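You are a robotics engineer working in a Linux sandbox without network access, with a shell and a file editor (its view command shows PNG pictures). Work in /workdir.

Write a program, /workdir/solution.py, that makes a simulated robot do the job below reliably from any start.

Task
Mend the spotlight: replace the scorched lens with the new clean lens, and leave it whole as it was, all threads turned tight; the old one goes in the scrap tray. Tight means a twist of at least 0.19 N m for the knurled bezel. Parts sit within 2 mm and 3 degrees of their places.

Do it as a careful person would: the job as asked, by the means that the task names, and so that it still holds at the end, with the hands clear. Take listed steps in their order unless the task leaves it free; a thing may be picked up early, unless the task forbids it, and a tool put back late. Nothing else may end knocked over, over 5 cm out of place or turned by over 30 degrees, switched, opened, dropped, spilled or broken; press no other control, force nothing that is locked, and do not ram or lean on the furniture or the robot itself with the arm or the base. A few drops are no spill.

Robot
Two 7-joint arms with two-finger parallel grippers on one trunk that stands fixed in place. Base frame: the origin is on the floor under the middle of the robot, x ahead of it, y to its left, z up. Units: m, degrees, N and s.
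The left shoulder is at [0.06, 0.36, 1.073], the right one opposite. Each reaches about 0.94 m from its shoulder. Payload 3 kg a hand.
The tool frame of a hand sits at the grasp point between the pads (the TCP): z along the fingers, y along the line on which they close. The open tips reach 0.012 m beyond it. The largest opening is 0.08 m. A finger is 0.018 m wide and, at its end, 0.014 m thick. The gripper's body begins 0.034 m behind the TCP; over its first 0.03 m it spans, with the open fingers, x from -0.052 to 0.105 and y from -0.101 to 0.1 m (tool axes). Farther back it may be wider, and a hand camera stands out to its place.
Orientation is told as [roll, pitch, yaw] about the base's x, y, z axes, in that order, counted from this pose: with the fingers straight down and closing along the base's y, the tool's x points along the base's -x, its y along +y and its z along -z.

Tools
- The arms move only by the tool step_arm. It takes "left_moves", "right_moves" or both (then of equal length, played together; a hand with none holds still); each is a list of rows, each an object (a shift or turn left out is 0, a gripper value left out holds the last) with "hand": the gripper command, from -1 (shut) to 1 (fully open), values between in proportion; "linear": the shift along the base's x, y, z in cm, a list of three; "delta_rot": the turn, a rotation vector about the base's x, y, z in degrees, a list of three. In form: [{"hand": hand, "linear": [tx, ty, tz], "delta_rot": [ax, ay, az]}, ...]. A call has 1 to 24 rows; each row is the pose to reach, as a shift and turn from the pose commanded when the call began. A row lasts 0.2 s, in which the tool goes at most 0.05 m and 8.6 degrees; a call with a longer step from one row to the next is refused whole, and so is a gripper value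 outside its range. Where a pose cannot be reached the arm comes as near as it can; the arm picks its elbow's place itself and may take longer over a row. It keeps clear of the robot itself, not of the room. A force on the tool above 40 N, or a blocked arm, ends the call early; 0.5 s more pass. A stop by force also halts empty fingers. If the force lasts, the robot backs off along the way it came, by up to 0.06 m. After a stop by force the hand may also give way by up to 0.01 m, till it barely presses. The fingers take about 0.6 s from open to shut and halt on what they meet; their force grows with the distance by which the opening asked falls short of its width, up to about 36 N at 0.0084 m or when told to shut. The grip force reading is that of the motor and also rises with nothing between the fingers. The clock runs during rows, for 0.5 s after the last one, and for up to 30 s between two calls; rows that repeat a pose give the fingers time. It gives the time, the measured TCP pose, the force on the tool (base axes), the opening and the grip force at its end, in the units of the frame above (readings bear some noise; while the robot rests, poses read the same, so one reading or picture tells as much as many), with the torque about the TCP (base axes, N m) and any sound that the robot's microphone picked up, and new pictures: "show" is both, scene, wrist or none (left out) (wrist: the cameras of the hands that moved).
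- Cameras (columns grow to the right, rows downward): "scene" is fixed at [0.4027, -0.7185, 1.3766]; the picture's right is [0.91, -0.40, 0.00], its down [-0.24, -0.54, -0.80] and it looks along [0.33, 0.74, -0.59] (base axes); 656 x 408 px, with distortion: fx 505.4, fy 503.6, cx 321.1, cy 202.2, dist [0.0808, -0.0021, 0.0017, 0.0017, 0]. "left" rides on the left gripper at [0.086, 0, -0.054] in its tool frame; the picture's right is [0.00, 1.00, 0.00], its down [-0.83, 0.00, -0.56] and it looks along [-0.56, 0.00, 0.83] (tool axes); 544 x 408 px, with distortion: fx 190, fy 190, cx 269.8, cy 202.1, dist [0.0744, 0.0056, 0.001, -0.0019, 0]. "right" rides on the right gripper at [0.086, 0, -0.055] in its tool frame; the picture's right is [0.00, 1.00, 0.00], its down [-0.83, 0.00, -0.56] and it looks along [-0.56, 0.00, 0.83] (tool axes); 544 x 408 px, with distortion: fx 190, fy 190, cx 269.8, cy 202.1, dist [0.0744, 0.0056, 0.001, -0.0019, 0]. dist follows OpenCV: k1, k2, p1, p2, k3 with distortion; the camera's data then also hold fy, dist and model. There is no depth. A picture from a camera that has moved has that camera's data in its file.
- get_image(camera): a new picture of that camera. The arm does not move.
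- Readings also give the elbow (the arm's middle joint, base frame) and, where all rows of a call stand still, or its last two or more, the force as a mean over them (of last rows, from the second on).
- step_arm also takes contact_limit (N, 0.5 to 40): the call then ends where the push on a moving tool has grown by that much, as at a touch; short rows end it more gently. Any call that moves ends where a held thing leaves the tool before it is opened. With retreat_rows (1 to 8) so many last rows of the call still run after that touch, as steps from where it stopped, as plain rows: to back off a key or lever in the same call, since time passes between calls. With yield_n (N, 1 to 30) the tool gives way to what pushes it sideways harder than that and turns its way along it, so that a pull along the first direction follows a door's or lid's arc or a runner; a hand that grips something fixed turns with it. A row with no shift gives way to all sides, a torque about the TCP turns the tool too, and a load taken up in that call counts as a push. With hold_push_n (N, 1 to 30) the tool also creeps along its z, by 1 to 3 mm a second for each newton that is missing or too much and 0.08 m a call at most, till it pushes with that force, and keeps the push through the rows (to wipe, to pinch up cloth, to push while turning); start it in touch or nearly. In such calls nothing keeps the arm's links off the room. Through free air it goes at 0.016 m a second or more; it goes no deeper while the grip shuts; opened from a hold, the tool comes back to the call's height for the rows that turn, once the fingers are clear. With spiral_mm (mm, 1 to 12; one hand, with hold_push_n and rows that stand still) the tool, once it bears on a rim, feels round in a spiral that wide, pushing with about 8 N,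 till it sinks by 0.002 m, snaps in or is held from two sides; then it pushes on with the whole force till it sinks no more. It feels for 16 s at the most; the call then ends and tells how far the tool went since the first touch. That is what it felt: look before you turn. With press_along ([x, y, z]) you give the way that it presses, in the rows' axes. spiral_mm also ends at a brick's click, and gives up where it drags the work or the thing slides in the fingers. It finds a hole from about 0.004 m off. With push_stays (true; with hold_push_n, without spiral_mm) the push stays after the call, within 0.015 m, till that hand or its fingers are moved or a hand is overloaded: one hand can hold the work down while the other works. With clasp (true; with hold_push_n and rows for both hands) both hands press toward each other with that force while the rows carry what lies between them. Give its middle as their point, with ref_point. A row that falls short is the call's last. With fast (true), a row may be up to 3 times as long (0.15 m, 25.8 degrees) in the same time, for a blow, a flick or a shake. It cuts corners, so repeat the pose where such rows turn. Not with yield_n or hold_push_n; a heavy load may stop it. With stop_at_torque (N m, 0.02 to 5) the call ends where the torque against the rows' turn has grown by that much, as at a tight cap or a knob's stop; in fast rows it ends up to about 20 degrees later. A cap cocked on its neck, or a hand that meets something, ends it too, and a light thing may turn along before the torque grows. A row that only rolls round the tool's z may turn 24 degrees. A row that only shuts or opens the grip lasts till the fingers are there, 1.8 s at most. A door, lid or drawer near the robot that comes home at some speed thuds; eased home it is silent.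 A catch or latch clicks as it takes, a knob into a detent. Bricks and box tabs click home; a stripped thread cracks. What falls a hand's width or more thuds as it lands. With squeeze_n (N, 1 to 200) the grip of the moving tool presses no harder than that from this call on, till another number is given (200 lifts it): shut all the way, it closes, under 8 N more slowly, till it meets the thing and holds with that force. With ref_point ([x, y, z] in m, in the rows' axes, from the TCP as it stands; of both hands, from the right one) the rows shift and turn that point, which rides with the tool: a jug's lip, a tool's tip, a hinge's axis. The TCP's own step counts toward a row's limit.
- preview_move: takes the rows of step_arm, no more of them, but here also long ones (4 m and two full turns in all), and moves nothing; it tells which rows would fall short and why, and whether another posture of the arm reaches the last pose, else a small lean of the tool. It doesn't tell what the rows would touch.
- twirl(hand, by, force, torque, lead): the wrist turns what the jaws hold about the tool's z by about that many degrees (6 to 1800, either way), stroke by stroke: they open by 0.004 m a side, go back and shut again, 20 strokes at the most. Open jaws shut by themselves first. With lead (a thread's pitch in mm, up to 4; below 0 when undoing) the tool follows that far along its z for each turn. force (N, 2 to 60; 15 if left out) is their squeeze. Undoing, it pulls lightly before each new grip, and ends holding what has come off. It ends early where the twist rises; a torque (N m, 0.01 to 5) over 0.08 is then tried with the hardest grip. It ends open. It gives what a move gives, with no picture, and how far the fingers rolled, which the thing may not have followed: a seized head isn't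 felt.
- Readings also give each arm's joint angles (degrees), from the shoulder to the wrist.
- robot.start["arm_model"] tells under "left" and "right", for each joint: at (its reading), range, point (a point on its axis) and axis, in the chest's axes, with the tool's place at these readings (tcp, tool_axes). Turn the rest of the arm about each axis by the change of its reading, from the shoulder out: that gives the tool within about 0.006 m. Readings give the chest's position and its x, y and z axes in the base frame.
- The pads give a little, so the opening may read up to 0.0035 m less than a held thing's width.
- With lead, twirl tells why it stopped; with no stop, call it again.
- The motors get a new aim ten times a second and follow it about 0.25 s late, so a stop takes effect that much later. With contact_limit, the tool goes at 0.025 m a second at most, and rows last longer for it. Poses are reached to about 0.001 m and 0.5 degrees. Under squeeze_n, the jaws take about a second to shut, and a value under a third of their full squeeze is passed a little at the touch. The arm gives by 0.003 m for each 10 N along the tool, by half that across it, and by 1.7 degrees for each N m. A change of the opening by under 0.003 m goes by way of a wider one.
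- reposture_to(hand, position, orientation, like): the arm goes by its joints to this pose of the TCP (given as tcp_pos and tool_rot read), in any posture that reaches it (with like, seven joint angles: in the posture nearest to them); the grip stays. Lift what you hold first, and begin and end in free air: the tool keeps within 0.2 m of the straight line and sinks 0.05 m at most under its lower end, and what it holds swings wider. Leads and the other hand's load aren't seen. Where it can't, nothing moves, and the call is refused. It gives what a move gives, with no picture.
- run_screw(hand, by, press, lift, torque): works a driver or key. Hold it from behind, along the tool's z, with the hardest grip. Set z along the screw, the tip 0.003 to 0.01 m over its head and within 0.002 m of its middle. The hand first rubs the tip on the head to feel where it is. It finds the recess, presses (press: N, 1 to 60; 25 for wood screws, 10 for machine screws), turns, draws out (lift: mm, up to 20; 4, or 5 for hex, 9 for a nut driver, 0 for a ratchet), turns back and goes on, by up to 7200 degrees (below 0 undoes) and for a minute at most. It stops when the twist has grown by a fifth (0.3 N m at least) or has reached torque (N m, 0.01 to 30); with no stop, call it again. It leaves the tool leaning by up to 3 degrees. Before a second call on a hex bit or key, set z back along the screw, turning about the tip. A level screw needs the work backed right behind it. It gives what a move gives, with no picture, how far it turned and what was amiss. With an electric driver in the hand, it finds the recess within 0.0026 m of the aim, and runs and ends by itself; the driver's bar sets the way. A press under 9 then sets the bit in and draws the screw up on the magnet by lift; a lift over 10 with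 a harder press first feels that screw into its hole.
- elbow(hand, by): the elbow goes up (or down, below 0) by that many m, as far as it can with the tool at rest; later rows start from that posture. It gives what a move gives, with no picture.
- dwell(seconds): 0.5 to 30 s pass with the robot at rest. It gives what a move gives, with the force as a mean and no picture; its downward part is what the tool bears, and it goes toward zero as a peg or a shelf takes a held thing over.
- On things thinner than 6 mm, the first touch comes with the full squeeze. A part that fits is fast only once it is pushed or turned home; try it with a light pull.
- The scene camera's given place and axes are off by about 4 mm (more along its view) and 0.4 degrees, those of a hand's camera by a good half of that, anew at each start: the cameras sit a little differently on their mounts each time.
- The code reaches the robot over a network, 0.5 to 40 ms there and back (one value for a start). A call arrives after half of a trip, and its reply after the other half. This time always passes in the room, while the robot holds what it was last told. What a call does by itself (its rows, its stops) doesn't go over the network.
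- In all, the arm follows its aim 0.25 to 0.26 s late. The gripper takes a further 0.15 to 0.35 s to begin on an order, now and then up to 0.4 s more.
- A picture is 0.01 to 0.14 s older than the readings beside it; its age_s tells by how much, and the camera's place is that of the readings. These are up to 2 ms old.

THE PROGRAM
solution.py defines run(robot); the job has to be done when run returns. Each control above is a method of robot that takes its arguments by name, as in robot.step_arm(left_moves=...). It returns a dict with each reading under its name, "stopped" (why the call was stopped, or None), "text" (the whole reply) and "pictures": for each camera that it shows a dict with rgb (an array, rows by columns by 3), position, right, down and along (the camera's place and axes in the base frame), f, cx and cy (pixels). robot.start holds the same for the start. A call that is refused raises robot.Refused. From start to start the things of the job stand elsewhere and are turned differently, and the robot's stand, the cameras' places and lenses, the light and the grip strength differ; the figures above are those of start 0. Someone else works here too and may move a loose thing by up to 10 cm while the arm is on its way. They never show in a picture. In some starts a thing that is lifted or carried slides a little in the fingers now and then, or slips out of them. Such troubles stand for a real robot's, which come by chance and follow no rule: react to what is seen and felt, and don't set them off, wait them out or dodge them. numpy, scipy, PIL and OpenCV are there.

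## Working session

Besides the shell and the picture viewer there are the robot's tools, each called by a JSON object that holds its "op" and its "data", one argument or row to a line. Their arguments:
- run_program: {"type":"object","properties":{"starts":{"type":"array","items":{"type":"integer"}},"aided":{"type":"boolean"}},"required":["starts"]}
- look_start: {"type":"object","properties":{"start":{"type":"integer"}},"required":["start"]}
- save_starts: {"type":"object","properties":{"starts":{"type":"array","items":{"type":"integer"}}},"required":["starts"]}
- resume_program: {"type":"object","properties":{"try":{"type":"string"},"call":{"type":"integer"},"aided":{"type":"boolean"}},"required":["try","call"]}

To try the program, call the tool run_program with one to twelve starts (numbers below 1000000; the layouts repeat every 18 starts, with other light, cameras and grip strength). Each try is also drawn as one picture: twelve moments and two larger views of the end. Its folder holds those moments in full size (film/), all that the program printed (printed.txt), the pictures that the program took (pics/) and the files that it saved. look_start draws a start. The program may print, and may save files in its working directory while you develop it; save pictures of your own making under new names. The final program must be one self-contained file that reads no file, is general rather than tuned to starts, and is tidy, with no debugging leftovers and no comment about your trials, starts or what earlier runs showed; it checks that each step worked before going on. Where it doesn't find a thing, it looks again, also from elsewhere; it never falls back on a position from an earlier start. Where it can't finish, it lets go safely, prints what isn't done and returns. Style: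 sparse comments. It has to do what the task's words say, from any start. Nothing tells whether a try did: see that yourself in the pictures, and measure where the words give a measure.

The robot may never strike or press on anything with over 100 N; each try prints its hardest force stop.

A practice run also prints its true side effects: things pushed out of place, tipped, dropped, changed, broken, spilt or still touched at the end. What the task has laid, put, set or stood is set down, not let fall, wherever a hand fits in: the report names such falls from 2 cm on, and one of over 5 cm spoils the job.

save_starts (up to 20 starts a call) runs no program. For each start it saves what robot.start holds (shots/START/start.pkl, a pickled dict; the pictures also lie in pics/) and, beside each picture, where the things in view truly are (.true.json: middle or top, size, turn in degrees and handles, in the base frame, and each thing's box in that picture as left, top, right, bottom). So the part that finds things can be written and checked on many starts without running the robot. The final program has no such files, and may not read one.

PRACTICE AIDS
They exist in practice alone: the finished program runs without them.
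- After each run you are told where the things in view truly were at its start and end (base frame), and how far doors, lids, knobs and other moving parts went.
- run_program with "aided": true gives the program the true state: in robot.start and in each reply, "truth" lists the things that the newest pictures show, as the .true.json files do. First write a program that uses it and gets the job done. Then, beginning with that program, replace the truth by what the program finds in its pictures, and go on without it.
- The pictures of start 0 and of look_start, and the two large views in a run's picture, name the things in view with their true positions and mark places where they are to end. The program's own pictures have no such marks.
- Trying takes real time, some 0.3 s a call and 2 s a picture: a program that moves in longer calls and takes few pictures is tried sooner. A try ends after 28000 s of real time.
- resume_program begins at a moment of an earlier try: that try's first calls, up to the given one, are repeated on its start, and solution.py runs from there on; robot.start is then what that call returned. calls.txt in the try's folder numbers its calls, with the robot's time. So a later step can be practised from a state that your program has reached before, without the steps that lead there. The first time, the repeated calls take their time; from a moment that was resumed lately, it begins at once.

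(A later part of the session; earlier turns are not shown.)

```bash
cd /workdir && cat src/d_hand.py src/e_bench.py
```

```text
class Hand:
    """One arm. p and e are the commanded TCP place and roll, pitch, yaw; the yaw is not wrapped."""

    def __init__(self, robot, side):
        self.robot, self.side, self.reply = robot, side, robot.start
        self.sign = 1 if side == "right" else -1
        self.shoulder = np.array(robot.start["chest position"]) + [0.06, -0.36 * self.sign, 0]
        self.hue, self.camera_error = None, np.zeros(6)
        self.load, self.hang, self.lean = None, 0.0, 0.0
        self.parked = False
        self.sync()

    def read(self, name):
        return np.array(self.reply[f"{self.side}_{name}"], float)

    def bearing(self, p):
        return float(np.degrees(np.arctan2(p[1] - self.shoulder[1], p[0] - self.shoulder[0])))

    def yaws(self, p):
        """The least and greatest yaw that the wrist allows at p, with some room to spare."""
        return sorted(self.bearing(p) + self.sign * np.array([-70, 170]))

    def stretch(self, p, e):
        z = frame(e)[:, 2]
        wrist = p - 0.207 * z - self.shoulder
        return np.linalg.norm(wrist - 0.088 * unit(wrist - z * (wrist @ z)))

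    def pulled_in(self, p, e, reach=REACH):
        while self.stretch(p, e) > reach:
            p = p - 0.003 * unit(at(p - self.shoulder, 0))
        return p

    def sync(self):
        self.p, self.e = self.read("tcp_pos"), self.read("tool_rot")
        rough = self.bearing(self.p) - self.sign * self.read("joint angles")[6]
        self.e[2] += 360 * np.round((rough - self.e[2]) / 360)

    def step(self, rows, **options):
        """Plays the rows and tells whether they ran to their end."""
        self.parked = False
        self.reply = self.robot.step_arm(**{f"{self.side}_moves": rows}, **options)
        stopped = self.reply["stopped"] or ""
        log(self, rows, options)  #DBG
        if stopped:
            self.sync()
        if self.load and ("left the tool" in stopped or self.read("gripper_width") < 0.008):
            part, self.load = self.load, None
            raise Slipped(part, self.read("tcp_pos"))
        return not stopped

    def rest(self, **options):
        return self.step([{"linear": [0, 0, 0]}] * 2, **options)

    def path(self, waypoints, stride, swing):
        path, (p, e) = [], (self.p, self.e)
        for q, a in waypoints:
            count = max(1, int(np.ceil(max(np.linalg.norm(q - p) / stride, np.linalg.norm(a - e) / swing))))
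            path += [(p + (q - p) * k / count, e + (a - e) * k / count) for k in range(1, count + 1)]
            p, e = q, a
        return path

    def follow(self, waypoints, stride=0.045, swing=8, **options):
        path = self.path(waypoints, stride, swing)
        while path:
            count = min(24, len(path))
            while abs(path[count - 1][1][2] - self.e[2]) > 170:
                count -= 1
            rows = [{"linear": list(100 * (q - self.p)),
                     "delta_rot": list(Rotation.from_matrix(frame(a) @ frame(self.e).T).as_rotvec(degrees=True))}
                    for q, a in path[:count]]
            (self.p, self.e), path = path[count - 1], path[count:]
            if not self.step(rows, **options):
                return False
            if np.linalg.norm(self.read("tcp_pos") - self.p) > 0.004:
                self.rest()
            if np.linalg.norm(self.read("tcp_pos") - self.p) > 0.006:
                self.sync()
                raise Hitch(f"the {self.side} arm fell short")
        return True

    def go(self, p=None, e=None, **options):
        p, e = self.p if p is None else p, self.e if e is None else e
        return self.follow([(np.array(p, float), np.array(e, float))], **options)

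    def move(self, p=None, e=None, **options):
        if not self.go(p, e, **options):
            raise Hitch(f"the {self.side} hand met something")

    def travel(self, waypoints, stride=0.04):
        """Goes through free air, bending its way toward the shoulder where a lean would take it out of reach."""
        if not self.follow([(self.pulled_in(q, a), a) for q, a in self.path(waypoints, stride, 7.9)]):
            raise Hitch(f"the {self.side} hand met something on its way")

    def roll(self, yaw, swing=22, **options):
        """Turns the upright hand about its own axis."""
        if np.abs(self.e[:2]).max() > 0.01:
            self.move(e=[0, 0, self.e[2]])
        try:
            return self.go(e=[0, 0, yaw], swing=swing, **options)
        except self.robot.Refused:
            self.sync()
            return self.go(e=[0, 0, yaw], **options)

    def settle(self, p):
        """Takes up the last millimetre that friction leaves."""
        self.move(p)
        for _ in range(3):
            miss = p - self.read("tcp_pos")
            if np.hypot(*miss[:2]) < 0.0006 and abs(miss[2]) < 0.001:
                break
            self.step([{"linear": list(65 * miss)}])

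    def lower(self, z):
        if not self.go(at(self.p, z), stride=0.005, contact_limit=4):
            raise Hitch(f"the {self.side} hand met something on its way down")

    def feel(self, z):
        """Goes down slowly, to z at most; the TCP's height at the touch, or None."""
        if self.go(at(self.p, z), stride=0.0015, contact_limit=3):
            return None
        return float(self.read("tcp_pos")[2])

    def open(self, width=0.08):
        self.load = None
        self.step([{"hand": float(np.clip(width / 0.04 - 1, -1, 1))}])

    def shut(self, part):
        opening = self.read("gripper_width")
        self.step([{"hand": -1}], squeeze_n=SQUEEZE)
        if abs(self.read("gripper_width") - 2 * part.radius) > 0.004:
            self.open(opening)
            raise Hitch(f"the fingers did not close on the {part.name}")

    def look(self):
        self.rest(show="wrist")
        picture = self.reply["pictures"][self.side]
        if self.hue is None:
            self.hue = wood_hue(picture["rgb"])
        view = View(picture, self.hue, self.read("tcp_pos"), frame(self.read("tool_rot")),
                    float(self.read("gripper_width")), self.load)
        view.correct(self.camera_error)
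        keep(self)  #DBG
        return view


class Bench:
    """What is known of the bench: its height, where the things are, and how tall the clutter on it is."""

    def __init__(self, z, spot):
        self.z, self.spot = z, spot
        self.parts, self.tray = {}, None
        self.fallen = set()
        self.clutter = np.full(GRID.shape[:2], 0.12, np.float32)

    def carve(self, view):
        """Where a line of sight ends on the bare bench or in the tray, nothing stands as high as that line."""
        if view.place[2] < self.z + 0.13:
            return
        mirror = view.hull(at(self.spot, self.z + SEAT) + drum(0.034, 0.024))
        bare = cv2.morphologyEx(view.masks["bare"] * ~mirror, cv2.MORPH_OPEN, np.ones((3, 3)))
        bare = cv2.morphologyEx(bare, cv2.MORPH_CLOSE, np.ones((4, 4)))
        bare, low = (cv2.erode(mask, np.ones((4, 4))) for mask in (bare, bare + view.masks["tray"]))
        for height in (0.0, 0.015, 0.03, 0.045, 0.06, 0.08, 0.1):
            pixels = view.project(np.dstack([GRID, np.full(GRID.shape[:2], self.z + height)]))
            free = sample(bare if height < TRAY[2] else low, pixels) > 0.9
            self.clutter[free] = np.minimum(self.clutter[free], height)

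    def on_bench(self):
        """How far each cell lies behind the front edge."""
        wood = ndimage.binary_opening(self.clutter == 0, iterations=3)
        edge = ndimage.median_filter(np.where(wood.any(0), wood.argmax(0), 0), 121)
        return GRID[..., 0] - GRID[edge, 0, 0]

    def heights(self, without=None):
        heights = np.where(self.on_bench() > 0.01, self.clutter, 0)
        from_spot = np.linalg.norm(GRID - self.spot, axis=-1)
        heights[from_spot < 0.068] = 0.004
        if self.tray:
            beyond = self.tray.beyond(GRID)
            heights[beyond < 0.008] = 0
            heights[beyond < 0] = TRAY[2]
            heights[beyond < -0.004] = TRAY_FLOOR
        for part, pose in self.parts.items():
            off = np.linalg.norm(GRID - pose.centre[:2], axis=-1)
            if part is without:
                near = (off < part.radius + 0.01) & (self.tray.beyond(GRID) > 0 if self.tray else True)
                heights[near] = 0
            else:
                heights[off < part.radius] = pose.centre[2] - self.z + depth(part, tilt(pose.axis))
        lifted_off = without in self.parts and self.on_spotlight(self.parts[without].centre)
        heights[from_spot < 0.035] = RIM if lifted_off else TOP
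        return heights

    def ground(self, p):
        """The height of what a part at p lies on."""
        if self.tray and self.tray.beyond(np.asarray(p)) < -0.01:
            return self.z + TRAY_FLOOR
        return self.z

    def on_spotlight(self, p):
        return apart(p, self.spot) < 0.03

    def locate(self, views, part, hint=None):
        """A part that lies flat on the bench or in the tray; at the hint, less evidence will do."""
        scores = np.mean([likeness(view, part, self.z + part.foot) for view in views], 0)
        shape = part._replace(inner=0) if part in self.fallen else part
        best, found = 1.5, None
        for p, alike in peaks(scores, 0.3, 4) + ([] if hint is None else [(hint, scores[cell(hint)])]):
            pose = fit(views, shape, at(p, self.ground(p) + part.foot), UP, level(9))
            off = apart(pose.centre, self.spot if hint is None else hint)
            score = alike + 2 * pose.score + 0.8 * (off < 0.012) - 2 * max(0.0, off - 0.25)
            say('      cand', part.name, p, round(alike, 2), round(pose.score, 2), round(score, 2))  #DBG
            if score > best and not self.on_spotlight(p):
                best, found = score, pose
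        return found

    def leads(self, view, part, hint):
        """Places where a fallen part may have come to rest, the likeliest first."""
        found = []
        for floor in (self.z, self.z + RIM):
            for p, alike in peaks(blob(view, part, floor + 0.7 * part.radius) * (self.on_bench() > 0), 0.3, 5):
                if self.on_spotlight(p) == (floor > self.z) and p[0] < self.spot[0] + 0.2:
                    pose = fit_fallen([view], part, p, floor)
                    found.append(pose._replace(score=alike + 2 * pose.score - 0.7 * apart(p, hint)))
        say('      leads', part.name, [(f.centre, round(f.score, 2)) for f in found])  #DBG
        return [pose for pose in sorted(found, key=lambda pose: -pose.score) if pose.score > 1.2]

    def inspect(self, views, part, p):
        """How a fallen part lies near p, from views all round it; None if it is not there."""
        aloft = self.on_spotlight(p)
        centre, axis, score = fit_fallen(views, part, p, self.z + RIM if aloft else self.ground(p))
        alike = np.mean([blob(view, part, centre[2])[cell(centre)] for view in views])
        say('      inspect', part.name, centre, round(tilt(axis)), round(score, 2), round(alike, 2))  #DBG
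        if score < 0.3 or alike < 0.2:
            return None
        flat = fit(views, part._replace(inner=0), at(centre, self.ground(centre) + part.foot), UP, level(6))
        if flat.score > 0.78 * score and abs(axis[2]) > 0.7 and not aloft:
            return flat
        axis = UP if abs(axis[2]) > 0.93 else axis * np.copysign(1, axis[2])
        lowest = self.z + RIM + TIPS + 0.0015 - part.grip if aloft else self.ground(centre) + depth(part, tilt(axis))
        return Pose(at(centre, max(centre[2] - 0.004, lowest)), axis, score)


def widen(heights, margin):
    size = 2 * int(round(abs(margin) / CELL)) + 1
    return (cv2.dilate if margin > 0 else cv2.erode)(heights, cv2.getStructuringElement(cv2.MORPH_ELLIPSE, (size, size)))


def least_height(heights, p, points):
    """How high over the bench the TCP must be at p for these points round it to clear the heights."""
    return float((heights[cell(points + p)] - points[:, 2]).max())
```

```bash
cd /workdir && cat src/f_job.py
```

```text
Plan = namedtuple("Plan", "cost hand p e")


class Job:
    def __init__(self, robot):
        self.hands = [Hand(robot, "left"), Hand(robot, "right")]
        self.arm = self.bench = None
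        self.last_seen, self.failed_plans = {}, []
        self.to_undo = THREAD

    # Looking

    def look(self, hand):
        bench, view = self.bench, hand.look()
        bench.carve(view)
        if not bench.tray or tray_moved(view, bench.tray, bench.z):
            self.last_seen["tray"] = bench.tray.centre if bench.tray else self.last_seen.get("tray", bench.spot)
            bench.tray = find_tray([view], bench.z)
            say('      tray', bench.tray)  #DBG
        return view

    def note(self, part, pose):
        if pose:
            self.bench.parts[part], self.last_seen[part] = pose, pose.centre
        else:
            self.bench.parts.pop(part, None)
        return pose

    def spot_part(self, view, part):
        return self.note(part, self.bench.locate([view], part, self.last_seen.get(part)))

    def views_round(self, hint):
        """Pictures of a place from above, then from other sides and with the other hand."""
        hands = [hand for hand in self.hands if hand.load] or self.hands
        for hand in sorted(hands, key=lambda hand: apart(hand.shoulder, hint) + 0.15 * hand.parked):
            for shift, turn, height in ((0, 0, 0.19), (0, 85, 0.19), (0, 170, 0.22), (0.1, -50, 0.28), (0.1, 50, 0.28)):
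                p = at(hint, self.bench.z + (TRANSIT if hand.load else height)) - shift * unit(at(hint - hand.shoulder, 0))
                p[0] = min(p[0], self.bench.spot[0] + 0.03)
                p = hand.pulled_in(p, [0, 0, 0], REACH - 0.03)
                self.use(hand)
                self.rise(hand)
                hand.travel([(p, np.array([0, 0, hand.bearing(p) + hand.sign * turn]))])
                yield self.look(hand)

    def search(self, part):
        """Looks round for the part; if it may have fallen, each lead is looked at from three sides."""
        bench, followed = self.bench, []
        hint = self.last_seen.get(part, at(bench.spot, 0))
        for view in self.views_round(hint):
            pose = bench.locate([view], part, hint)
            if part in bench.fallen:
                leads, pose = [pose] if pose else [], None
                for lead in leads + bench.leads(view, part, hint)[:2]:
                    if not pose and all(apart(lead.centre, p) > 0.02 for p in followed):
                        followed.append(lead.centre)
                        pose = bench.inspect(list(itertools.islice(self.views_round(lead.centre), 3)), part, lead.centre)
            if self.note(part, pose):
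                return pose
        bench.fallen.add(part)
        raise Hitch(f"the {part.name} is not to be seen")

    def tray(self):
        hint = at(self.last_seen.get("tray", self.bench.spot), 0)
        if not self.bench.tray and not any(self.bench.tray for _ in self.views_round(hint)):
            raise Hitch("the scrap tray is not to be seen")
        return self.bench.tray

    # Moving about

    def rise(self, hand):
        if hand.p[2] < self.bench.z + TRANSIT - 0.002:
            hand.move(at(hand.p, self.bench.z + TRANSIT), stride=0.025)

    def park(self, hand):
        if not hand.parked:
            if self.bench:
                self.rise(hand)
            hand.travel([(hand.shoulder * [1, 1.25, 1] + [0.36, 0, -0.02], np.zeros(3))])
            hand.parked = True

    def use(self, hand):
        for other in self.hands:
            if other is not hand:
                self.park(other)

    def hover(self, hand, p, e):
        self.use(hand)
        self.rise(hand)
        hand.travel([(at(p, self.bench.z + TRANSIT), np.array(e, float))])

    def carry(self, hand, p, e):
        """Takes the load to above p, no higher than the things on the way call for."""
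        bench, part = self.bench, hand.load
        heights = widen(bench.heights(), 0.012)
        count = int(max(apart(p, hand.p) / 0.012, np.linalg.norm(e - hand.e) / 6)) + 2
        places, turns = np.linspace(hand.p, p, count), np.linspace(hand.e, e, count)
        body, load = hand_points(2 * part.radius), drum(part.radius, 0) - UP * hand.hang
        need = [least_height(heights, hand.pulled_in(q, a), np.vstack([body @ frame(a).T, load]))
                for q, a in zip(places, turns)]
        need = np.minimum(ndimage.maximum_filter1d(need, 3) + 0.025, TRANSIT) + bench.z
        need[-1] = max(need[-1], p[2] + 0.025)
        need = np.minimum(np.maximum.accumulate(need), np.maximum.accumulate(need[::-1])[::-1])
        corners = np.flatnonzero(np.r_[1, np.abs(np.diff(need, 2)) > 1e-4, 1])
        hand.travel([(at(places[k], need[k]), turns[k]) for k in corners], stride=0.03)

    def plan(self, hands, p, opening, leans, without=None, level_lean=0, heading=None, sweep=()):
        """The hand and orientation that reach p with most room and least lean; None if p is out of reach."""
        heights = self.bench.heights(without)
        maps = [widen(heights + 0.01 * (heights > 0.01), 0.02)] + [widen(heights, m) for m in (0.005, 0, -0.005, -0.01)]
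        points, plans = hand_points(opening), []
        for hand, lean in itertools.product(hands, leans):
            q, (low, high) = p + UP * 0.003 * (lean != 0), hand.yaws(p)
            for yaw in np.linspace(low, high, 25) if heading is None else np.arange(low + (heading - low) % 180, high, 180):
                e, *others = [np.array([0, pitch, yaw]) for pitch in (lean, *sweep)]
                if max(hand.stretch(q, a) for a in (e, *others)) > REACH:
                    continue
                round_tcp = np.vstack([points @ frame(a).T for a in (e, *others)])
                crowd, *clash = (max(0, least_height(h, q, round_tcp) + self.bench.z - q[2]) for h in maps)
                cost = (CLASH * (clash[0] > 0.001) + 1500 * sum(clash) + 200 * crowd + 0.02 * abs(yaw - hand.e[2])
                        + 20 * (lean != level_lean) + 0.7 * abs(lean - level_lean) + 35 * (hand is not hands[0]))
                # Fingers that point along the forearm leave the arm's posture unsteady.
                cost += 150 * max(0, max(frame(a)[:, 2] @ unit(at(q - hand.shoulder, 0)) for a in (e, *others)) - 0.5)
                cost += 60 * sum(old.hand is hand and apart(old.p, q) < 0.02 and np.abs(old.e - e).max() < 25
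                                 for old in self.failed_plans)
                plans.append(Plan(cost, hand, q, e))
        return min(plans, key=lambda plan: plan.cost, default=None)

    def descend(self, plan, z):
        try:
            plan.hand.lower(z)
        except Slipped:
            raise
        except Hitch:
            self.failed_plans.append(plan)
            raise

    # Picking up and setting down

    def take(self, hand, part, hang):
        self.note(part, None)
        self.last_seen[part] = hand.p.copy()
        hand.shut(part)
        hand.load, hand.hang, hand.lean = part, hang, round(hand.e[1])

    def close_in(self, plan, part):
        """Lowers the hand round a part, looking twice in case it was moved; the closer view, or None if it was."""
        hand = plan.hand
        for height in (0.045, 0.0):
            view = self.look(hand)
            seen = self.spot_part(view, part)
            if not seen or apart(seen.centre, plan.p) > 0.008:
                return None
            hand.settle(at(seen.centre, hand.p[2]))
            self.descend(plan, plan.p[2] + height)
        hand.settle(at(seen.centre, plan.p[2]))
        return view

    def pick(self, part, hands):
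        """Grips the part wherever it lies; one that has fallen is first laid flat and face up."""
        bench = self.bench
        for _ in range(8):
            pose = bench.parts.get(part) or self.search(part)
            degrees = tilt(pose.axis)
            heading = np.degrees(np.arctan2(pose.axis[1], pose.axis[0])) if degrees else None
            grip = pose.centre + UP * (0.004 if degrees > 45 else part.grip)
            for opening in 2 * part.radius + np.array([0.022, 0.008]):
                plan = self.plan(hands, grip, opening, LEANS, without=part, heading=heading)
                if plan and plan.cost < CLASH:
                    break
            say('   plan', part.name, round(degrees), plan and (round(plan.cost), plan.hand.side, plan.p, plan.e))  #DBG
            if not plan:
                self.note(part, None)
                raise Hitch(f"the {part.name} is out of reach")
            hand, view = plan.hand, None
            self.hover(hand, plan.p, plan.e)
            hand.open(opening)
            if pose.centre[2] > bench.ground(pose.centre) + part.foot + 0.001:
                hand.settle(at(plan.p, hand.p[2]))
                self.descend(plan, plan.p[2])
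                hand.settle(plan.p)
            elif not (view := self.close_in(plan, part)):
                continue
            centre = bench.parts[part].centre
            self.take(hand, part, plan.p[2] - centre[2] + depth(part, degrees))
            if part not in bench.fallen or (part is OLD and view):
                return hand
            tilts = (90,) if degrees > 66 else ()
            if view and not hand.lean:
                if face_up(view, part, centre):
                    bench.fallen.remove(part)
                    return hand
                tilts = (180, 90)
            say('   right it', part.name, tilts)  #DBG
            self.lay_aside(hand, hands[0], tilts)
            self.note(part, None)
        raise Hitch(f"the {part.name} cannot be picked up")

    def holder(self, part):
        return next((hand for hand in self.hands if hand.load is part), None)

    def touch_down(self, plan):
        """Lowers the load onto the place; a touch higher than a slide in the fingers explains is an obstacle."""
        hand, highest = plan.hand, plan.p[2] + plan.hand.load.height - 0.003
        self.descend(plan, min(hand.p[2], highest + 0.003))
        z = hand.feel(self.bench.z + 0.005)
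        if z is None or z > highest:
            self.failed_plans.append(plan)
            raise Hitch(f"the {hand.load.name} did not come down where it should")

    def release(self, hand, play):
        """Lets go and looks at where the load lies; if it is not there, it may hang on a pad and is set down anew."""
        part, place = hand.load, hand.p.copy()
        self.last_seen[part] = place
        for again in range(3):
            if again:
                say('HITCH release again', part.name)  #DBG
                hand.feel(place[2] - 0.001)
                self.take(hand, part, hand.hang)
            hand.open(2 * part.radius + play)
            hand.move(place + UP * 0.045, stride=0.02)
            pose = self.spot_part(self.look(hand), part)
            if pose and apart(pose.centre, place) < 0.03:
                break
        return pose

    def turn_over(self, hand, tilts):
        """Turns the load about the line between the pads, a quarter turn from each of the tilts.

        Before each quarter turn it rests on the bench with the fingers loosely round it, so it cannot roll away.
        """
        part, yaw, place = hand.load, hand.e[2], at(hand.p, self.bench.z)
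        ahead = -frame([0, 0, yaw])[:, 0]
        for start in tilts:
            grip = UP * 0.004 - ahead * 0.004 if start == 90 else UP * (part.grip + 0.002)
            hand.open(2 * part.radius + 0.01)
            hand.move(place + UP * depth(part, start) + grip, [0, SWEEP[0], yaw], stride=0.005, swing=4, contact_limit=6)
            self.take(hand, part, hand.p[2] - place[2])
            lifted = place + UP * (np.hypot(part.radius, part.foot) + 0.005)
            turns = np.linspace([0, SWEEP[0], yaw], [0, SWEEP[1], yaw], 12)
            if not hand.follow([(lifted + frame(e) @ frame(turns[0]).T @ grip, e) for e in turns], contact_limit=6):
                raise Hitch(f"the {part.name} met something as it was turned over")
            if hand.feel(self.bench.z + 0.005) is None:
                raise Hitch(f"the {part.name} did not come down where it should")
            place += ahead * 0.005

    def lay_aside(self, hand, taker, tilts=()):
        """Sets the load down on a free piece of bench where the taker can grip it upright."""
        bench, part = self.bench, hand.load
        self.use(hand)
        for _ in range(3):
            room = ndimage.distance_transform_edt(bench.heights() < 0.01) * CELL
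            room = np.minimum(room, bench.on_bench())
            from_spot = np.linalg.norm(GRID - bench.spot, axis=-1)
            merit = np.minimum(room, 0.075) - 0.15 * np.abs(from_spot - 0.12) - (room < part.radius + 0.012)
            merit -= 0.25 * np.maximum(0, bench.spot[0] - 0.04 - GRID[..., 0])
            for one, limit in ((taker, 0.78), (hand, 0.78 + 0.003 * abs(hand.lean))):
                merit -= np.linalg.norm(GRID - one.shoulder[:2], axis=-1) > limit
            options = []
            while merit.max() > -0.1 and len(options) < (30 if tilts else 8):
                p = GRID[np.unravel_index(merit.argmax(), merit.shape)]
                down = self.plan([hand], at(p, bench.z + hand.hang), 2 * part.radius + 0.016, [hand.lean],
                                 level_lean=hand.lean, sweep=SWEEP if tilts else ())
                up = self.plan([taker], at(p, bench.z + part.foot + part.grip), 0.08, [0])
                if down and up:
                    options.append((down.cost + up.cost - 600 * merit.max(), len(options), down))
                merit -= np.linalg.norm(GRID - p, axis=-1) < 0.025
            if not options:
                raise Hitch(f"there is no free place for the {part.name}")
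            plan = min(options)[2]
            say('   aside', part.name, round(plan.cost), plan.p, plan.e, [round(o[0]) for o in options])  #DBG
            self.carry(hand, plan.p, plan.e)
            view = self.look(hand)
            below = at(plan.p, bench.z + 0.005) + drum(part.radius + 0.01, 0)
            if max(sample(view.masks[key], view.project(below)).mean() for key in ("tray", NEW)) < 0.1:
                self.touch_down(plan)
                self.turn_over(hand, tilts)
                return self.release(hand, 0.016)
            self.failed_plans.append(plan)
        raise Hitch(f"there is no free place for the {part.name}")

    def aim(self, target):
        """Where the TCP must be for the load's middle to be at the target, as the load now sits in the fingers."""
        arm, part = self.arm, self.arm.load
        view = self.look(arm)
        pose = in_hand(view, part)
        slide = pose.centre - view.tcp - view.axes[:, 2] * part.grip
        # The picture tells little about depth; within that doubt, a slide along the fingers is the likeliest.
        ray, x = unit(pose.centre - view.place), view.axes[:, 0]
        slide -= ray * np.clip((slide @ x) / (ray @ x), -0.0035, 0.0035)
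        say('   in hand', part.name, 1000 * view.axes.T @ slide, round(tilt(pose.axis), 1), round(pose.score, 2))  #DBG
        if tilt(pose.axis) > 6 or np.linalg.norm(slide) > 0.0085:
            self.lay_aside(arm, arm)
            raise Hitch(f"the {part.name} has slid in the fingers")
        return target + UP * part.grip - slide

    def seat(self, part):
        """Puts the part on the spotlight and lets go once it has sunk to its place."""
        bench, arm = self.bench, self.arm
        for _ in range(3):
            hand = self.holder(part) or self.pick(part, self.hands)
            if hand is arm and hand.lean == 0:
                break
            self.lay_aside(hand, arm)
        else:
            raise Hitch(f"the {part.name} cannot be gripped upright")
        self.use(arm)
        low, high = arm.yaws(bench.spot)
        seated = at(bench.spot, bench.z + SEAT + part.foot)
        self.carry(arm, seated + UP * part.grip, np.array([0, 0, np.clip(arm.e[2], low, high)]))
        aim = self.aim(seated)
        clear = 0.012 if part is NEW else 0.024
        arm.settle(at(aim, arm.p[2]))
        arm.lower(aim[2] + clear)
        arm.settle(aim + UP * clear)
        tips_on_rim = bench.z + RIM + TIPS if part is NEW else 0
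        z = arm.feel(aim[2] - 0.006)
        for spiral in (0, 4, 7):
            if z is not None and z > max(aim[2], tips_on_rim) + 0.0025:
                if spiral:
                    arm.step([{"linear": [0, 0, 0]}] * 3, hold_push_n=8, spiral_mm=spiral)
                    arm.sync()
                aim, z = self.aim(seated), arm.p[2]
        say('   seat', part.name, z and round(1000 * (z - aim[2]), 1), 1000 * (arm.p - aim))  #DBG
        if z is None or z > max(aim[2], tips_on_rim) + 0.0025:
            self.lay_aside(arm, arm)
            raise Hitch(f"the {part.name} does not go onto its seat")
        arm.open(2 * part.radius + 0.022)
        self.note(part, Pose(seated, UP, 0))

    def gauge(self, opening):
        """The height of what stands on the spotlight, felt with the fingertips."""
        bench, arm = self.bench, self.arm
        arm.move(at(arm.p, bench.z + TOP + TIPS + 0.012))
        arm.open(opening)
        arm.settle(at(bench.spot, bench.z + TOP + TIPS + 0.012))
        z = arm.feel(bench.z + TOP + TIPS - 0.012)
        arm.move(at(bench.spot, bench.z + TOP + 0.028))
        arm.open()
        if z is None:
            raise Hitch("nothing is felt on top of the spotlight")
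        return z - TIPS

    # The thread

    def grip_bezel(self, yaw, left_to_turn):
        bench, arm = self.bench, self.arm
        grip = at(bench.spot, bench.z + TOP - BEZEL.foot + BEZEL.grip + PITCH * np.clip(left_to_turn, 0, THREAD) / 360)
        arm.open()
        arm.roll(yaw)
        if arm.p[2] > grip[2] + 0.005:
            arm.settle(at(grip, arm.p[2]))
            arm.lower(grip[2])
        arm.settle(grip)
        arm.shut(BEZEL)

    def unscrew(self):
        """Undoes the bezel stroke by stroke until a light pull lifts it."""
        arm = self.arm
        low, high = arm.yaws(self.bench.spot)
        if apart(arm.p, self.bench.spot) > 0.005:
            self.hover(arm, self.bench.spot, [0, 0, low])
        for _ in range(THREAD // STROKE + 4):
            self.grip_bezel(low, THREAD - self.to_undo)
            arm.roll(high, swing=10 if self.to_undo >= THREAD else 22, stop_at_torque=1.2)
            self.to_undo -= arm.e[2] - low
            if self.to_undo <= 0:
                arm.load, arm.hang, arm.lean = BEZEL, BEZEL.foot + BEZEL.grip, 0
                if arm.go(arm.p + UP * 0.008, stride=0.002, contact_limit=6):
                    return
                arm.load = None
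        raise Hitch("the bezel does not come off its thread")

    def screw_on(self):
        """Turns the bezel until the twist is well over the least asked; the angle turned, or None if it stays loose."""
        arm = self.arm
        low, high = arm.yaws(self.bench.spot)
        turned = 0
        while turned < THREAD + 2 * STROKE:
            self.grip_bezel(high, THREAD - turned)
            brisk = np.clip(THREAD - 120 - turned, 0, STROKE)
            free = brisk < 10 or arm.roll(high - brisk, swing=22 if turned else 12, stop_at_torque=0.3)
            if free and arm.e[2] > low + 1:
                free = arm.roll(low, swing=6, stop_at_torque=0.15)
            # A stop lets the wrist spring back, so the last of the twist is put on in small steps.
            for _ in range(0 if free else 18):
                arm.roll(arm.e[2] - 2)
                if arm.read("moment")[2] > TWIST:
                    arm.rest()
                    if arm.read("moment")[2] > TWIST - 0.06:
                        turned += high - arm.e[2]
                        arm.open()
                        return turned
            turned += max(high - arm.e[2], 30)
        arm.open()
        return None

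    # The steps

    def survey(self):
        views = []
        for ahead, aside, up in ((0.58, 0.19, -0.04), (0.5, 0.17, 0.04), (0.62, 0.25, 0.04), (0.42, 0.22, 0.0)):
            for hand in sorted(self.hands, key=lambda hand: -abs(hand.p[1])):
                hand.go([hand.shoulder[0] + ahead, -aside * hand.sign, hand.shoulder[2] + up], [0, 0, 0])
            views += [hand.look() for hand in self.hands]
            centre = find_spotlight(views[-2:])
            if centre is not None:
                break
        else:
            raise Hitch("the spotlight is not to be seen")
        say('   spotlight', centre)  #DBG
        self.bench = bench = Bench(centre[2] + BEZEL.foot - TOP, centre[:2])
        self.hands.sort(key=lambda hand: apart(hand.shoulder, centre))
        self.arm = arm = self.hands[0]

        self.use(arm)
        low, high = arm.yaws(centre)
        arm.move(at(centre, bench.z + TOP + 0.08), [0, 0, arm.bearing(centre)])
        close = [arm.look()]
        arm.roll(high)
        arm.lower(bench.z + TOP + 0.03)
        for yaw in np.linspace(high, low, 4):
            arm.roll(yaw)
            close.append(arm.look())
        bench.spot = calibrate(close, centre)[1][:2]
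        bench.z = self.gauge(0.044) - TOP
        arm.camera_error, centre = calibrate(close, at(bench.spot, bench.z + TOP - BEZEL.foot))
        bench.spot = centre[:2]
        say('   calibrated', bench.z, bench.spot, 1000 * arm.camera_error)  #DBG

        for view in views + close:
            bench.carve(view)
        bench.tray = find_tray(views[-2:], bench.z)
        for some in (views[-2:], *([view] for view in views + close)):
            if self.note(NEW, bench.locate(some, NEW)):
                break
        self.note(OLD, Pose(at(bench.spot, bench.z + SEAT + OLD.foot), UP, 0))
        self.tray()
        if NEW not in bench.parts:
            self.search(NEW)

    def remove_bezel(self):
        if BEZEL not in self.last_seen and not self.holder(BEZEL):
            self.unscrew()
        self.lay_aside(self.holder(BEZEL) or self.pick(BEZEL, self.hands), self.arm)

    def plan_tray(self, hand, tray):
        plans = []
        for shift in (0, 0.014):
            p = at(tray.centre, self.bench.z + TRAY_FLOOR + hand.hang) - shift * unit(at(tray.centre - hand.shoulder[:2], 0))
            leans = {lean for lean in LEANS if abs(lean - hand.lean) <= 30} | {hand.lean}
            plans.append(self.plan([hand], p, 2 * OLD.radius + 0.008, sorted(leans), level_lean=hand.lean))
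        plans = [plan._replace(cost=plan.cost + 3 * k) for k, plan in enumerate(plans) if plan]
        return min(plans, key=lambda plan: plan.cost, default=None)

    def in_tray(self, pose):
        return self.tray().beyond(pose.centre) < -0.018

    def scrap_old_lens(self):
        if not self.holder(OLD) and self.in_tray(self.bench.parts.get(OLD) or self.search(OLD)):
            return
        hand = self.holder(OLD) or self.pick(OLD, self.hands)
        for _ in range(4):
            tray = self.tray()
            plan = self.plan_tray(hand, tray)
            say('   plan tray', plan and (round(plan.cost), plan.hand.side, plan.p, plan.e))  #DBG
            if not plan:
                other = self.hands[hand is self.arm]
                self.lay_aside(hand, other)
                hand = self.pick(OLD, [other])
                continue
            self.carry(hand, plan.p, plan.e)
            self.look(hand)
            if self.bench.tray is tray:
                self.touch_down(plan)
                if not self.in_tray(self.release(hand, 0.008) or self.search(OLD)):
                    raise Hitch("the scorched lens is not in the tray")
                return
        raise Hitch("the scrap tray is not where it was seen")

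    def fit_clean_lens(self):
        bench = self.bench
        self.seat(NEW)
        shoulder = self.gauge(0.036) - bench.z
        pose = fit([self.look(self.arm)], NEW, bench.parts[NEW].centre, UP, level(6))
        say('   lens', round(shoulder, 4), 1000 * (pose.centre[:2] - bench.spot), round(pose.score, 2))  #DBG
        if abs(shoulder - (SEAT + NEW.foot + NEW.height / 2)) > 0.0022 or apart(pose.centre, bench.spot) > 0.003:
            bench.fallen.add(NEW)
            raise Hitch("the clean lens does not lie flat in its seat")

    def fit_bezel(self):
        if self.to_undo > 0:
            self.unscrew()
        self.seat(BEZEL)
        self.to_undo = THREAD
        turned = self.screw_on()
        proud = self.gauge(0.044) - self.bench.z - TOP
        say('   screwed', turned, round(1000 * proud, 2))  #DBG
        if turned is None or proud > 0.0013:
            self.to_undo = THREAD - 360 * proud / PITCH + 180
            raise Hitch("the bezel is not down and tight")

    def check_tray(self):
        self.note(OLD, None)
        self.scrap_old_lens()

    def attempt(self, step):
        patience = 15
        while True:
            try:
                return step()
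            except Slipped as slip:
                say('HITCH', step.__name__, 'slip', slip.args[0].name, slip.args[1])  #DBG
                part, place = slip.args
                self.note(part, None)
                self.last_seen[part] = place
                self.bench.fallen.add(part)
                for hand in self.hands:
                    if not hand.parked:
                        hand.open(2 * part.radius + 0.012)
                patience, reason = patience - 1, f"the {part.name} keeps slipping from the fingers"
            except Hitch as hitch:
                say('HITCH', step.__name__, repr(hitch))  #DBG
                patience, reason = patience - 3, str(hitch)
            if patience < 0:
                raise Hitch(reason)

    def withdraw(self):
        for hand in self.hands:
            if hand.load:
                try:
                    self.lay_aside(hand, hand)
                except Hitch:
                    hand.feel(self.bench.z + hand.hang - 0.005)
        for hand in sorted(self.hands, key=lambda hand: hand.parked):
            if not hand.parked:
                hand.open(min(0.08, hand.read("gripper_width") + 0.012))
            self.park(hand)


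def run(robot):
    job = Job(robot)
    steps = [("find the spotlight, the clean lens and the tray", job.survey),
             ("take the bezel off and lay it aside", job.remove_bezel),
             ("put the scorched lens in the scrap tray", job.scrap_old_lens),
             ("put the clean lens in", job.fit_clean_lens),
             ("screw the bezel on tight", job.fit_bezel),
             ("see that the scorched lens is still in the tray", job.check_tray)]
    try:
        while steps:
            say('==', steps[0][0])  #DBG
            job.attempt(steps[0][1])
            steps.pop(0)
        print("Done: the clean lens is in, the bezel is tight and the scorched lens is in the tray.")
    except (Hitch, robot.Refused) as reason:
        print(f"Stopped: {reason}. Not done: {'; '.join(name for name, _ in steps)}.")
    try:
        job.attempt(job.withdraw)
    except (Hitch, robot.Refused) as reason:
        print(f"The hands are not clear: {reason}.")
```

```bash
cd /workdir && cat src/b_view.py src/c_find.py src/z_dbg.py
```

```text
def tones(rgb):
    """Redness, blueness and brightness on a log scale."""
    log = np.log(cv2.GaussianBlur(rgb.astype(np.float32), (0, 0), 0.8) + 8)
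    return np.dstack([log[..., 0] - log[..., 1], log[..., 2] - log[..., 1], log[..., 1]])


def wood_hue(rgb):
    """The bench's hue in this camera; the gripper's grey along the picture's foot gives the colour cast."""
    hues = tones(rgb)[..., :2]
    hue = np.median(hues[-35:], (0, 1)) + [0.06, -0.2]
    near = (np.abs(hues - hue) < [0.035, 0.06]).all(-1)
    return np.median(hues[near], 0) if near.sum() > 500 else hue


def sample(image, pixels):
    flat = pixels.reshape(-1, pixels.shape[-2], 2).astype(np.float32)
    return cv2.remap(image, flat, None, cv2.INTER_LINEAR).reshape(pixels.shape[:-1] + image.shape[2:])


class View:
    """A hand camera's picture, its colours sorted by how they differ from the bench's."""

    def __init__(self, picture, hue, tcp, axes, opening, load=None):
        self.given = np.array(picture["position"]), np.array([picture[k] for k in ("right", "down", "along")])
        self.focal = np.array([picture["f"], picture.get("fy", picture["f"])])
        self.middle = np.array([picture["cx"], picture["cy"]])
        self.dist = picture.get("dist", [0] * 5)
        self.shape = picture["rgb"].shape[:2]
        self.tcp, self.axes = tcp, axes
        self.correct(np.zeros(6))

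        clear = np.ones(self.shape, bool)
        clear[int(0.85 * self.shape[0]):] = False
        finger = ((0.004, 0.011), (0.015, 0.011), (0.004, -0.006), (0.035, -0.02), (0.012, -0.04), (0.05, -0.04))
        for side in (-1, 1):
            corners = [(x, side * (opening / 2 + y), z) for x in (-0.01, 0.01) for y, z in finger]
            clear &= ~self.hull(tcp + corners @ axes.T)
        self.clear = clear.astype(np.float32)
        if load:
            clear &= ~self.hull(tcp + (drum(load.radius + 0.003, load.foot + 0.003) + UP * load.grip) @ axes.T)

        tone = tones(picture["rgb"])
        red, blue, light = tone[..., 0] - hue[0], tone[..., 1] - hue[1], tone[..., 2]
        woody = (np.abs(red) < 0.035) & (np.abs(blue) < 0.075)
        light = light - np.median(light[woody] if woody.sum() > 500 else light)
        tape = (red < -0.15) & (blue > 0.33) & (blue < 0.58)
        masks = {
            "seen": True,  #DBG
            "bare": woody & (light > -0.75) | tape,
            "dark": (light < -0.5) & (blue > 0.1),
            "tray": (red > 0.07) & (red < 0.33) & (blue < -0.42),
            BEZEL: (blue > 0.1) & (blue < 0.34) & (np.abs(red + 0.06) < 0.07) & (light > -0.85),
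            NEW: (red < -0.22) & (blue < 0.05) & (blue > red),
            OLD: (red > -0.04) & (red < 0.25) & (blue < -0.04) & (blue > -0.42) & (light < -0.3) & (light > -1.5),
        }
        self.masks = {key: (mask & clear).astype(np.float32) for key, mask in masks.items()}
        self.light = light
        self.slopes = [cv2.Sobel(tone * np.float32([2, 2, 1]), cv2.CV_32F, 1 - k, k, scale=1 / 8) for k in (0, 1)]

    def correct(self, error):
        place, axes = self.given
        self.place = place + error[:3] @ axes
        self.turn = Rotation.from_rotvec(error[3:]).as_matrix() @ axes

    def project(self, points):
        q = (points - self.place) @ self.turn.T
        ahead = np.maximum(q[..., 2], 1e-3)
        x, y = q[..., 0] / ahead, q[..., 1] / ahead
        k1, k2, p1, p2, k3 = self.dist
        r = x * x + y * y
        gain = 1 + r * (k1 + r * (k2 + r * k3))
        bent = np.stack([x * gain + 2 * p1 * x * y + p2 * (r + 2 * x * x),
                         y * gain + p1 * (r + 2 * y * y) + 2 * p2 * x * y], -1)
        return np.clip(bent * self.focal + self.middle, -5000, 5000)

    def hull(self, points):
        pixels = self.project(points).round().astype(np.int32)
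        return cv2.fillConvexPoly(np.zeros(self.shape, np.uint8), cv2.convexHull(pixels), 1) > 0

    def plan_view(self, z, *keys):
        """The masks as they would look from above if all they show lay at height z."""
        pixels = self.project(np.dstack([GRID, np.full(GRID.shape[:2], z)]))
        return [sample(self.masks[key], pixels) for key in keys]

    def edges(self, points, along):
        """How clearly the picture has an edge along the given ways at these points, and which of them it shows."""
        pixels = self.project(points)
        way = unit(self.project(points + 1e-4 * along) - pixels)
        gx, gy = (sample(slope, pixels) for slope in self.slopes)
        across = np.linalg.norm(gx * way[..., 1:] - gy * way[..., :1], axis=-1)
        lengthwise = np.linalg.norm(gx * way[..., :1] + gy * way[..., 1:], axis=-1)
        return (across - lengthwise) / (across + lengthwise + 0.06), sample(self.clear, pixels)

    def outline(self, part, centres, axes):
        """How well the edges in the picture follow the part's outline, for each of the poses."""
        out, along = rim(axes, 40)
        centres, axes = centres[:, None], axes[:, None]
        sight = self.place - centres
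        above = (sight * axes).sum(-1)
        facing = (sight * out).sum(-1) > part.radius
        half = part.height / 2
        lines = [(part.radius * out + half * axes, along, facing | (above > half)),
                 (part.radius * out - half * axes, along, facing | (above < -half))]
        if part.inner:
            lines.append((part.inner * out + (half + part.rise) * axes, along, above > half + part.rise + 0 * facing))
        aside = sight - above[..., None] * axes
        cos = np.minimum(1, part.radius / (np.linalg.norm(aside, axis=-1, keepdims=True) + 1e-9))
        heights = np.linspace(-0.8, 0.8, 10)[:, None] * half * axes
        for side in (-1, 1):
            flank = cos * unit(aside) + side * np.sqrt(1 - cos ** 2) * np.cross(axes, unit(aside))
            lines.append((part.radius * flank + heights, axes + 0 * heights, (cos + 0 * heights)[..., 0] < 0.6))
        offsets, along, shown = (np.concatenate(column, 1) for column in zip(*lines))
        marks, clear = self.edges(centres + offsets, along)
        return (shown * clear * marks).sum(-1) / np.maximum((shown * clear).sum(-1), 70)

Pose = namedtuple("Pose", "centre axis score")


class Tray(namedtuple("Tray", "centre turn")):
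    def beyond(self, points):
        """How far the points lie outside the rim; below 0 inside."""
        x, y = points[..., 0] - self.centre[0], points[..., 1] - self.centre[1]
        cos, sin = np.cos(self.turn), np.sin(self.turn)
        return np.maximum(np.abs(x * cos + y * sin) - TRAY[0] / 2, np.abs(y * cos - x * sin) - TRAY[1] / 2)


def fit(views, part, centre, axis, shifts, leans=()):
    """The pose that fits the edges best. Shifts of the centre and leans of the axis are (step, steps each way)."""
    steps = np.array([np.r_[step, 0, 0, 0] for step, _ in shifts] + [np.r_[0, 0, 0, step] for step, _ in leans])
    ranges = [range(-count, count + 1) for _, count in (*shifts, *leans)]
    best = np.r_[centre, axis]
    for _ in range(8):
        poses = best + np.array(list(itertools.product(*ranges))) @ steps
        poses[:, 3:] = unit(poses[:, 3:])
        scores = np.concatenate([np.mean([view.outline(part, some[:, :3], some[:, 3:]) for view in views], 0)
                                 for some in np.array_split(poses, len(poses) // 2000 + 1)])
        best = poses[scores.argmax()]
        steps = steps * 0.7
        ranges = [range(-2, 3) if len(steps) < 4 else range(-1, 2)] * len(steps)
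    return Pose(best[:3], best[3:], float(scores.max()))


def level(count):
    return [(step, count) for step in np.eye(3)[:2] * 0.001]


def fit_fallen(views, part, p, floor):
    """The pose of a part near p that may lie flat, lean on something or stand on its edge; the axis has no sign."""
    part, seeds = part._replace(inner=0), []
    shifts = block((-0.02, 0.02), (-0.02, 0.02), (0, 0), gap=0.0025)
    for lean, count in ((0, 1), (18, 10), (38, 16), (62, 20), (90, 24)):
        for heading in np.linspace(0, 180 if lean == 90 else 360, count, endpoint=False):
            axis, centres = -frame([0, lean, heading])[:, 2], at(p, floor + depth(part, lean)) + shifts
            scores = np.mean([view.outline(part, centres, axis + 0 * centres) for view in views], 0)
            seeds.append(Pose(centres[scores.argmax()], axis, scores.max()))
    poses = [fit(views, part, seed.centre, seed.axis, [(step, 2) for step in np.eye(3) * [0.001, 0.001, 0.002]],
                 [(step, 1) for step in rim(seed.axis, 4)[0][:2] * 0.1])
             for seed in seeds[:1] + sorted(seeds, key=lambda seed: -seed.score)[:4]]
    return max(poses, key=lambda pose: pose.score)


def face_up(view, part, centre):
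    """Whether the near side of the inner circle shows: the bezel's window as an edge, a lens's boss as a dark line."""
    out, along = rim(UP, 60)
    near = out @ unit(at(view.place - centre, 0)) > 0.3
    radii = part.inner + np.arange(-9, 5)[:, None, None] * 0.0005
    points = centre + radii * out[near] + UP * (part.height + part.rise) / 2
    if part is BEZEL:
        return view.edges(points, along[near])[0][5:11].max(0).mean() > 0.45
    beyond = sample(view.light, view.project(points + 0.0025 * out[near]))
    light = sample(view.light, view.project(points))
    return (np.minimum(light[:-5], beyond[5:]) - light[5:]).max(0).mean() > 0.025


def disc(inner, outer):
    r = np.hypot(*np.mgrid[-20:21, -20:21]) * CELL
    kernel = ((r >= inner) & (r <= outer)).astype(np.float32)
    return kernel / kernel.sum()


def spread(image, kernel):
    return cv2.filter2D(image, -1, kernel, borderType=cv2.BORDER_CONSTANT)


def likeness(view, part, z):
    """For each cell of the grid, how much its colours look like the part with its middle at height z."""
    if part is BEZEL:
        own, bare = view.plan_view(z + part.height / 2, part, "bare")
        ring = disc(0.019, 0.026)
        return spread(own, ring - 0.5 * disc(0, 0.013) - 0.5 * disc(0.033, 0.04)) - spread(bare, ring)
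    own, bare, grey = view.plan_view(z + part.height / 4, part, "bare", BEZEL)
    return (spread(own, disc(0, 0.021)) - spread(own + 0.6 * grey, disc(0.029, 0.037))
            - spread(bare * (1 - own), disc(0, 0.017)))


def blob(view, part, z):
    """For each cell of the grid, how well it passes for a patch of the part's colour and size, however that lies."""
    return spread(view.plan_view(z, part)[0], disc(0, part.radius) - disc(part.radius + 0.01, part.radius + 0.02))


def peaks(scores, least, count):
    smooth = cv2.GaussianBlur(scores, (0, 0), 1.5)
    cells = np.argwhere((smooth == ndimage.maximum_filter(smooth, 13)) & (scores > least))
    return [(GRID[tuple(c)], float(scores[tuple(c)])) for c in sorted(cells, key=lambda c: -scores[tuple(c)])[:count]]


def find_spotlight(views):
    """The bezel's grey ring, in the same place in all views and with a dark foot below it."""
    found = []
    for z in np.arange(0.74, 0.95, 0.006):
        ring = np.mean([likeness(view, BEZEL, z - BEZEL.foot) for view in views], 0)
        foot = np.mean([np.subtract(*view.plan_view(z - TOP, "dark", "bare")) for view in views], 0)
        found += [(score, at(p, z)) for p, score in peaks(ring + 0.5 * spread(foot, disc(0, 0.04)), 0.5, 1)]
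    if not found:
        return None
    top = max(found, key=lambda f: f[0])[1]
    pose = fit(views, BEZEL, top - UP * BEZEL.foot, UP, [(step, 4) for step in np.eye(3) * 0.0015])
    return pose.centre if pose.score > 0.4 else None


def tray_marks(view, bench):
    """Where a picture shows yellow at the heights of both the tray's foot and its rim, and where bench at each."""
    foot, top = (view.plan_view(bench + z, "tray", "bare") for z in (0, TRAY[2]))
    steep = np.linalg.norm(GRID - view.place[:2], axis=-1) < 2.5 * (view.place[2] - bench - TRAY[2])
    return np.minimum(foot[0], top[0]) * steep, foot[1] * steep, top[1] * steep


def find_tray(views, bench):
    """Middle and turn of the yellow rectangle."""
    marks = [tray_marks(view, bench) for view in views]
    evidence = np.mean([yellow - np.maximum(*bare) for yellow, *bare in marks], 0)
    cells = np.dstack(np.mgrid[-40:41, -40:41]) * CELL
    best, tray = 0.75, None
    for turn in np.radians(np.arange(0, 180, 5)):
        beyond = Tray((0, 0), turn).beyond(cells)
        inside, band = beyond < 0, (beyond > 0.003) & (beyond < 0.018)
        scores = spread(evidence, np.float32(inside / inside.sum() - 0.6 * band / band.sum()))
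        if scores.max() > best:
            best, tray = scores.max(), Tray(GRID[np.unravel_index(scores.argmax(), scores.shape)], turn)
    return tray


def tray_moved(view, tray, bench):
    yellow, _, bare = tray_marks(view, bench)
    beyond = tray.beyond(GRID)
    return (bare[beyond < -0.008].sum() + yellow[(beyond > 0.008) & (beyond < 0.1)].sum()) * CELL ** 2 > 0.0005


def sighted(view, point, across, along):
    """Shifts across and along the line of sight."""
    ray = unit(point - view.place)
    side = unit(np.cross(ray, view.turn[1]))
    return [(side * 0.0008, across), (np.cross(ray, side) * 0.0008, across), (ray * 0.003, along)]


def calibrate(views, centre):
    """The camera's mounting error and the bezel's middle, from views all round it; its height is known."""
    error = np.zeros(6)
    for across, along in ((9, 3), (2, 1)):
        poses = [fit([view], BEZEL, centre, UP, sighted(view, centre, across, along)) for view in views]
        sights = [(view, view.turn @ (pose.centre - view.place)) for view, pose in zip(views, poses) if pose.score > 0.3]
        if len(sights) < 3:
            raise Hitch("the bezel is not seen clearly from close by")

        def misfit(x):
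            result = [x[:3] / 0.0025, x[3:6] / 0.0045]
            for view, seen in sights:
                view.correct(x[:6])
                expected = view.turn @ (at(x[6:], centre[2]) - view.place)
                result += [(unit(expected) - unit(seen)) / 0.0015, [np.log(np.linalg.norm(expected) / np.linalg.norm(seen)) / 0.008]]
            return np.concatenate(result)

        solved = least_squares(misfit, np.r_[error, centre[:2]], loss="soft_l1", x_scale=0.001)
        error, centre = solved.x[:6], at(solved.x[6:], centre[2])
        for view in views:
            view.correct(error)
    return error, centre


def in_hand(view, part):
    """Pose of a part between the fingers, where it can only slide along them and pivot."""
    x, y, z = view.axes.T
    centre = view.tcp + z * part.grip
    ray = unit(centre - view.place - y * (y @ (centre - view.place)))
    return fit([view], part, centre, -z, [(np.cross(ray, y) * 0.0009, 13), (ray * 0.003, 5)], [(x * 0.09, 7)])


import pickle, time
np.set_printoptions(suppress=True, linewidth=220, precision=4)
LOG = open('log.txt', 'w'); CALLS = open('moves.txt', 'w'); DATA = []; NOW = [0, 0]
def say(*a):
    print(f'[{NOW[1]} {NOW[0]}]', *a, file=LOG); LOG.flush(); print(*a, file=CALLS)
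def log(h, rows, options):
    r = h.reply; NOW[0] = r['t']; NOW[1] += 1
    extra = [l[:130] for l in r['text'].split('\n') if not l.startswith(('left', 'right', 'chest', 't:', 'picture', 'new pic'))]
    print(NOW[1], h.side[0], r['t'], len(rows), rows[-1].get('hand', ''), options or '', h.read('tcp_pos'), h.read('tool_rot'), 'F', h.read('contact_force'), 'Mz', h.read('moment')[2], 'w', h.read('gripper_width'), extra or '', file=CALLS); CALLS.flush()
    if any('heard' in l for l in extra): say('HEARD', extra)
def keep(h):
    d = dict(h.reply['pictures'][h.side]); d['rgb'] = cv2.imencode('.png', d['rgb'])[1]
    DATA.append(dict(tag=NOW[1], cam=h.side, pic=d, truth=h.reply.get('truth'), tcp=h.read('tcp_pos'), rot=h.read('tool_rot'), w=h.read('gripper_width'), load=h.load and h.load.name, err=h.camera_error, hue=h.hue))
    pickle.dump(DATA, open('data.pkl', 'wb'))
    if h.reply.get('truth'): say('      truth', [(t['name'][:5], t['centre'], t['tilt']) for t in h.reply['truth'] if t['name'] in ('knurled bezel', 'scorched lens', 'clean lens', 'scrap tray')])
```

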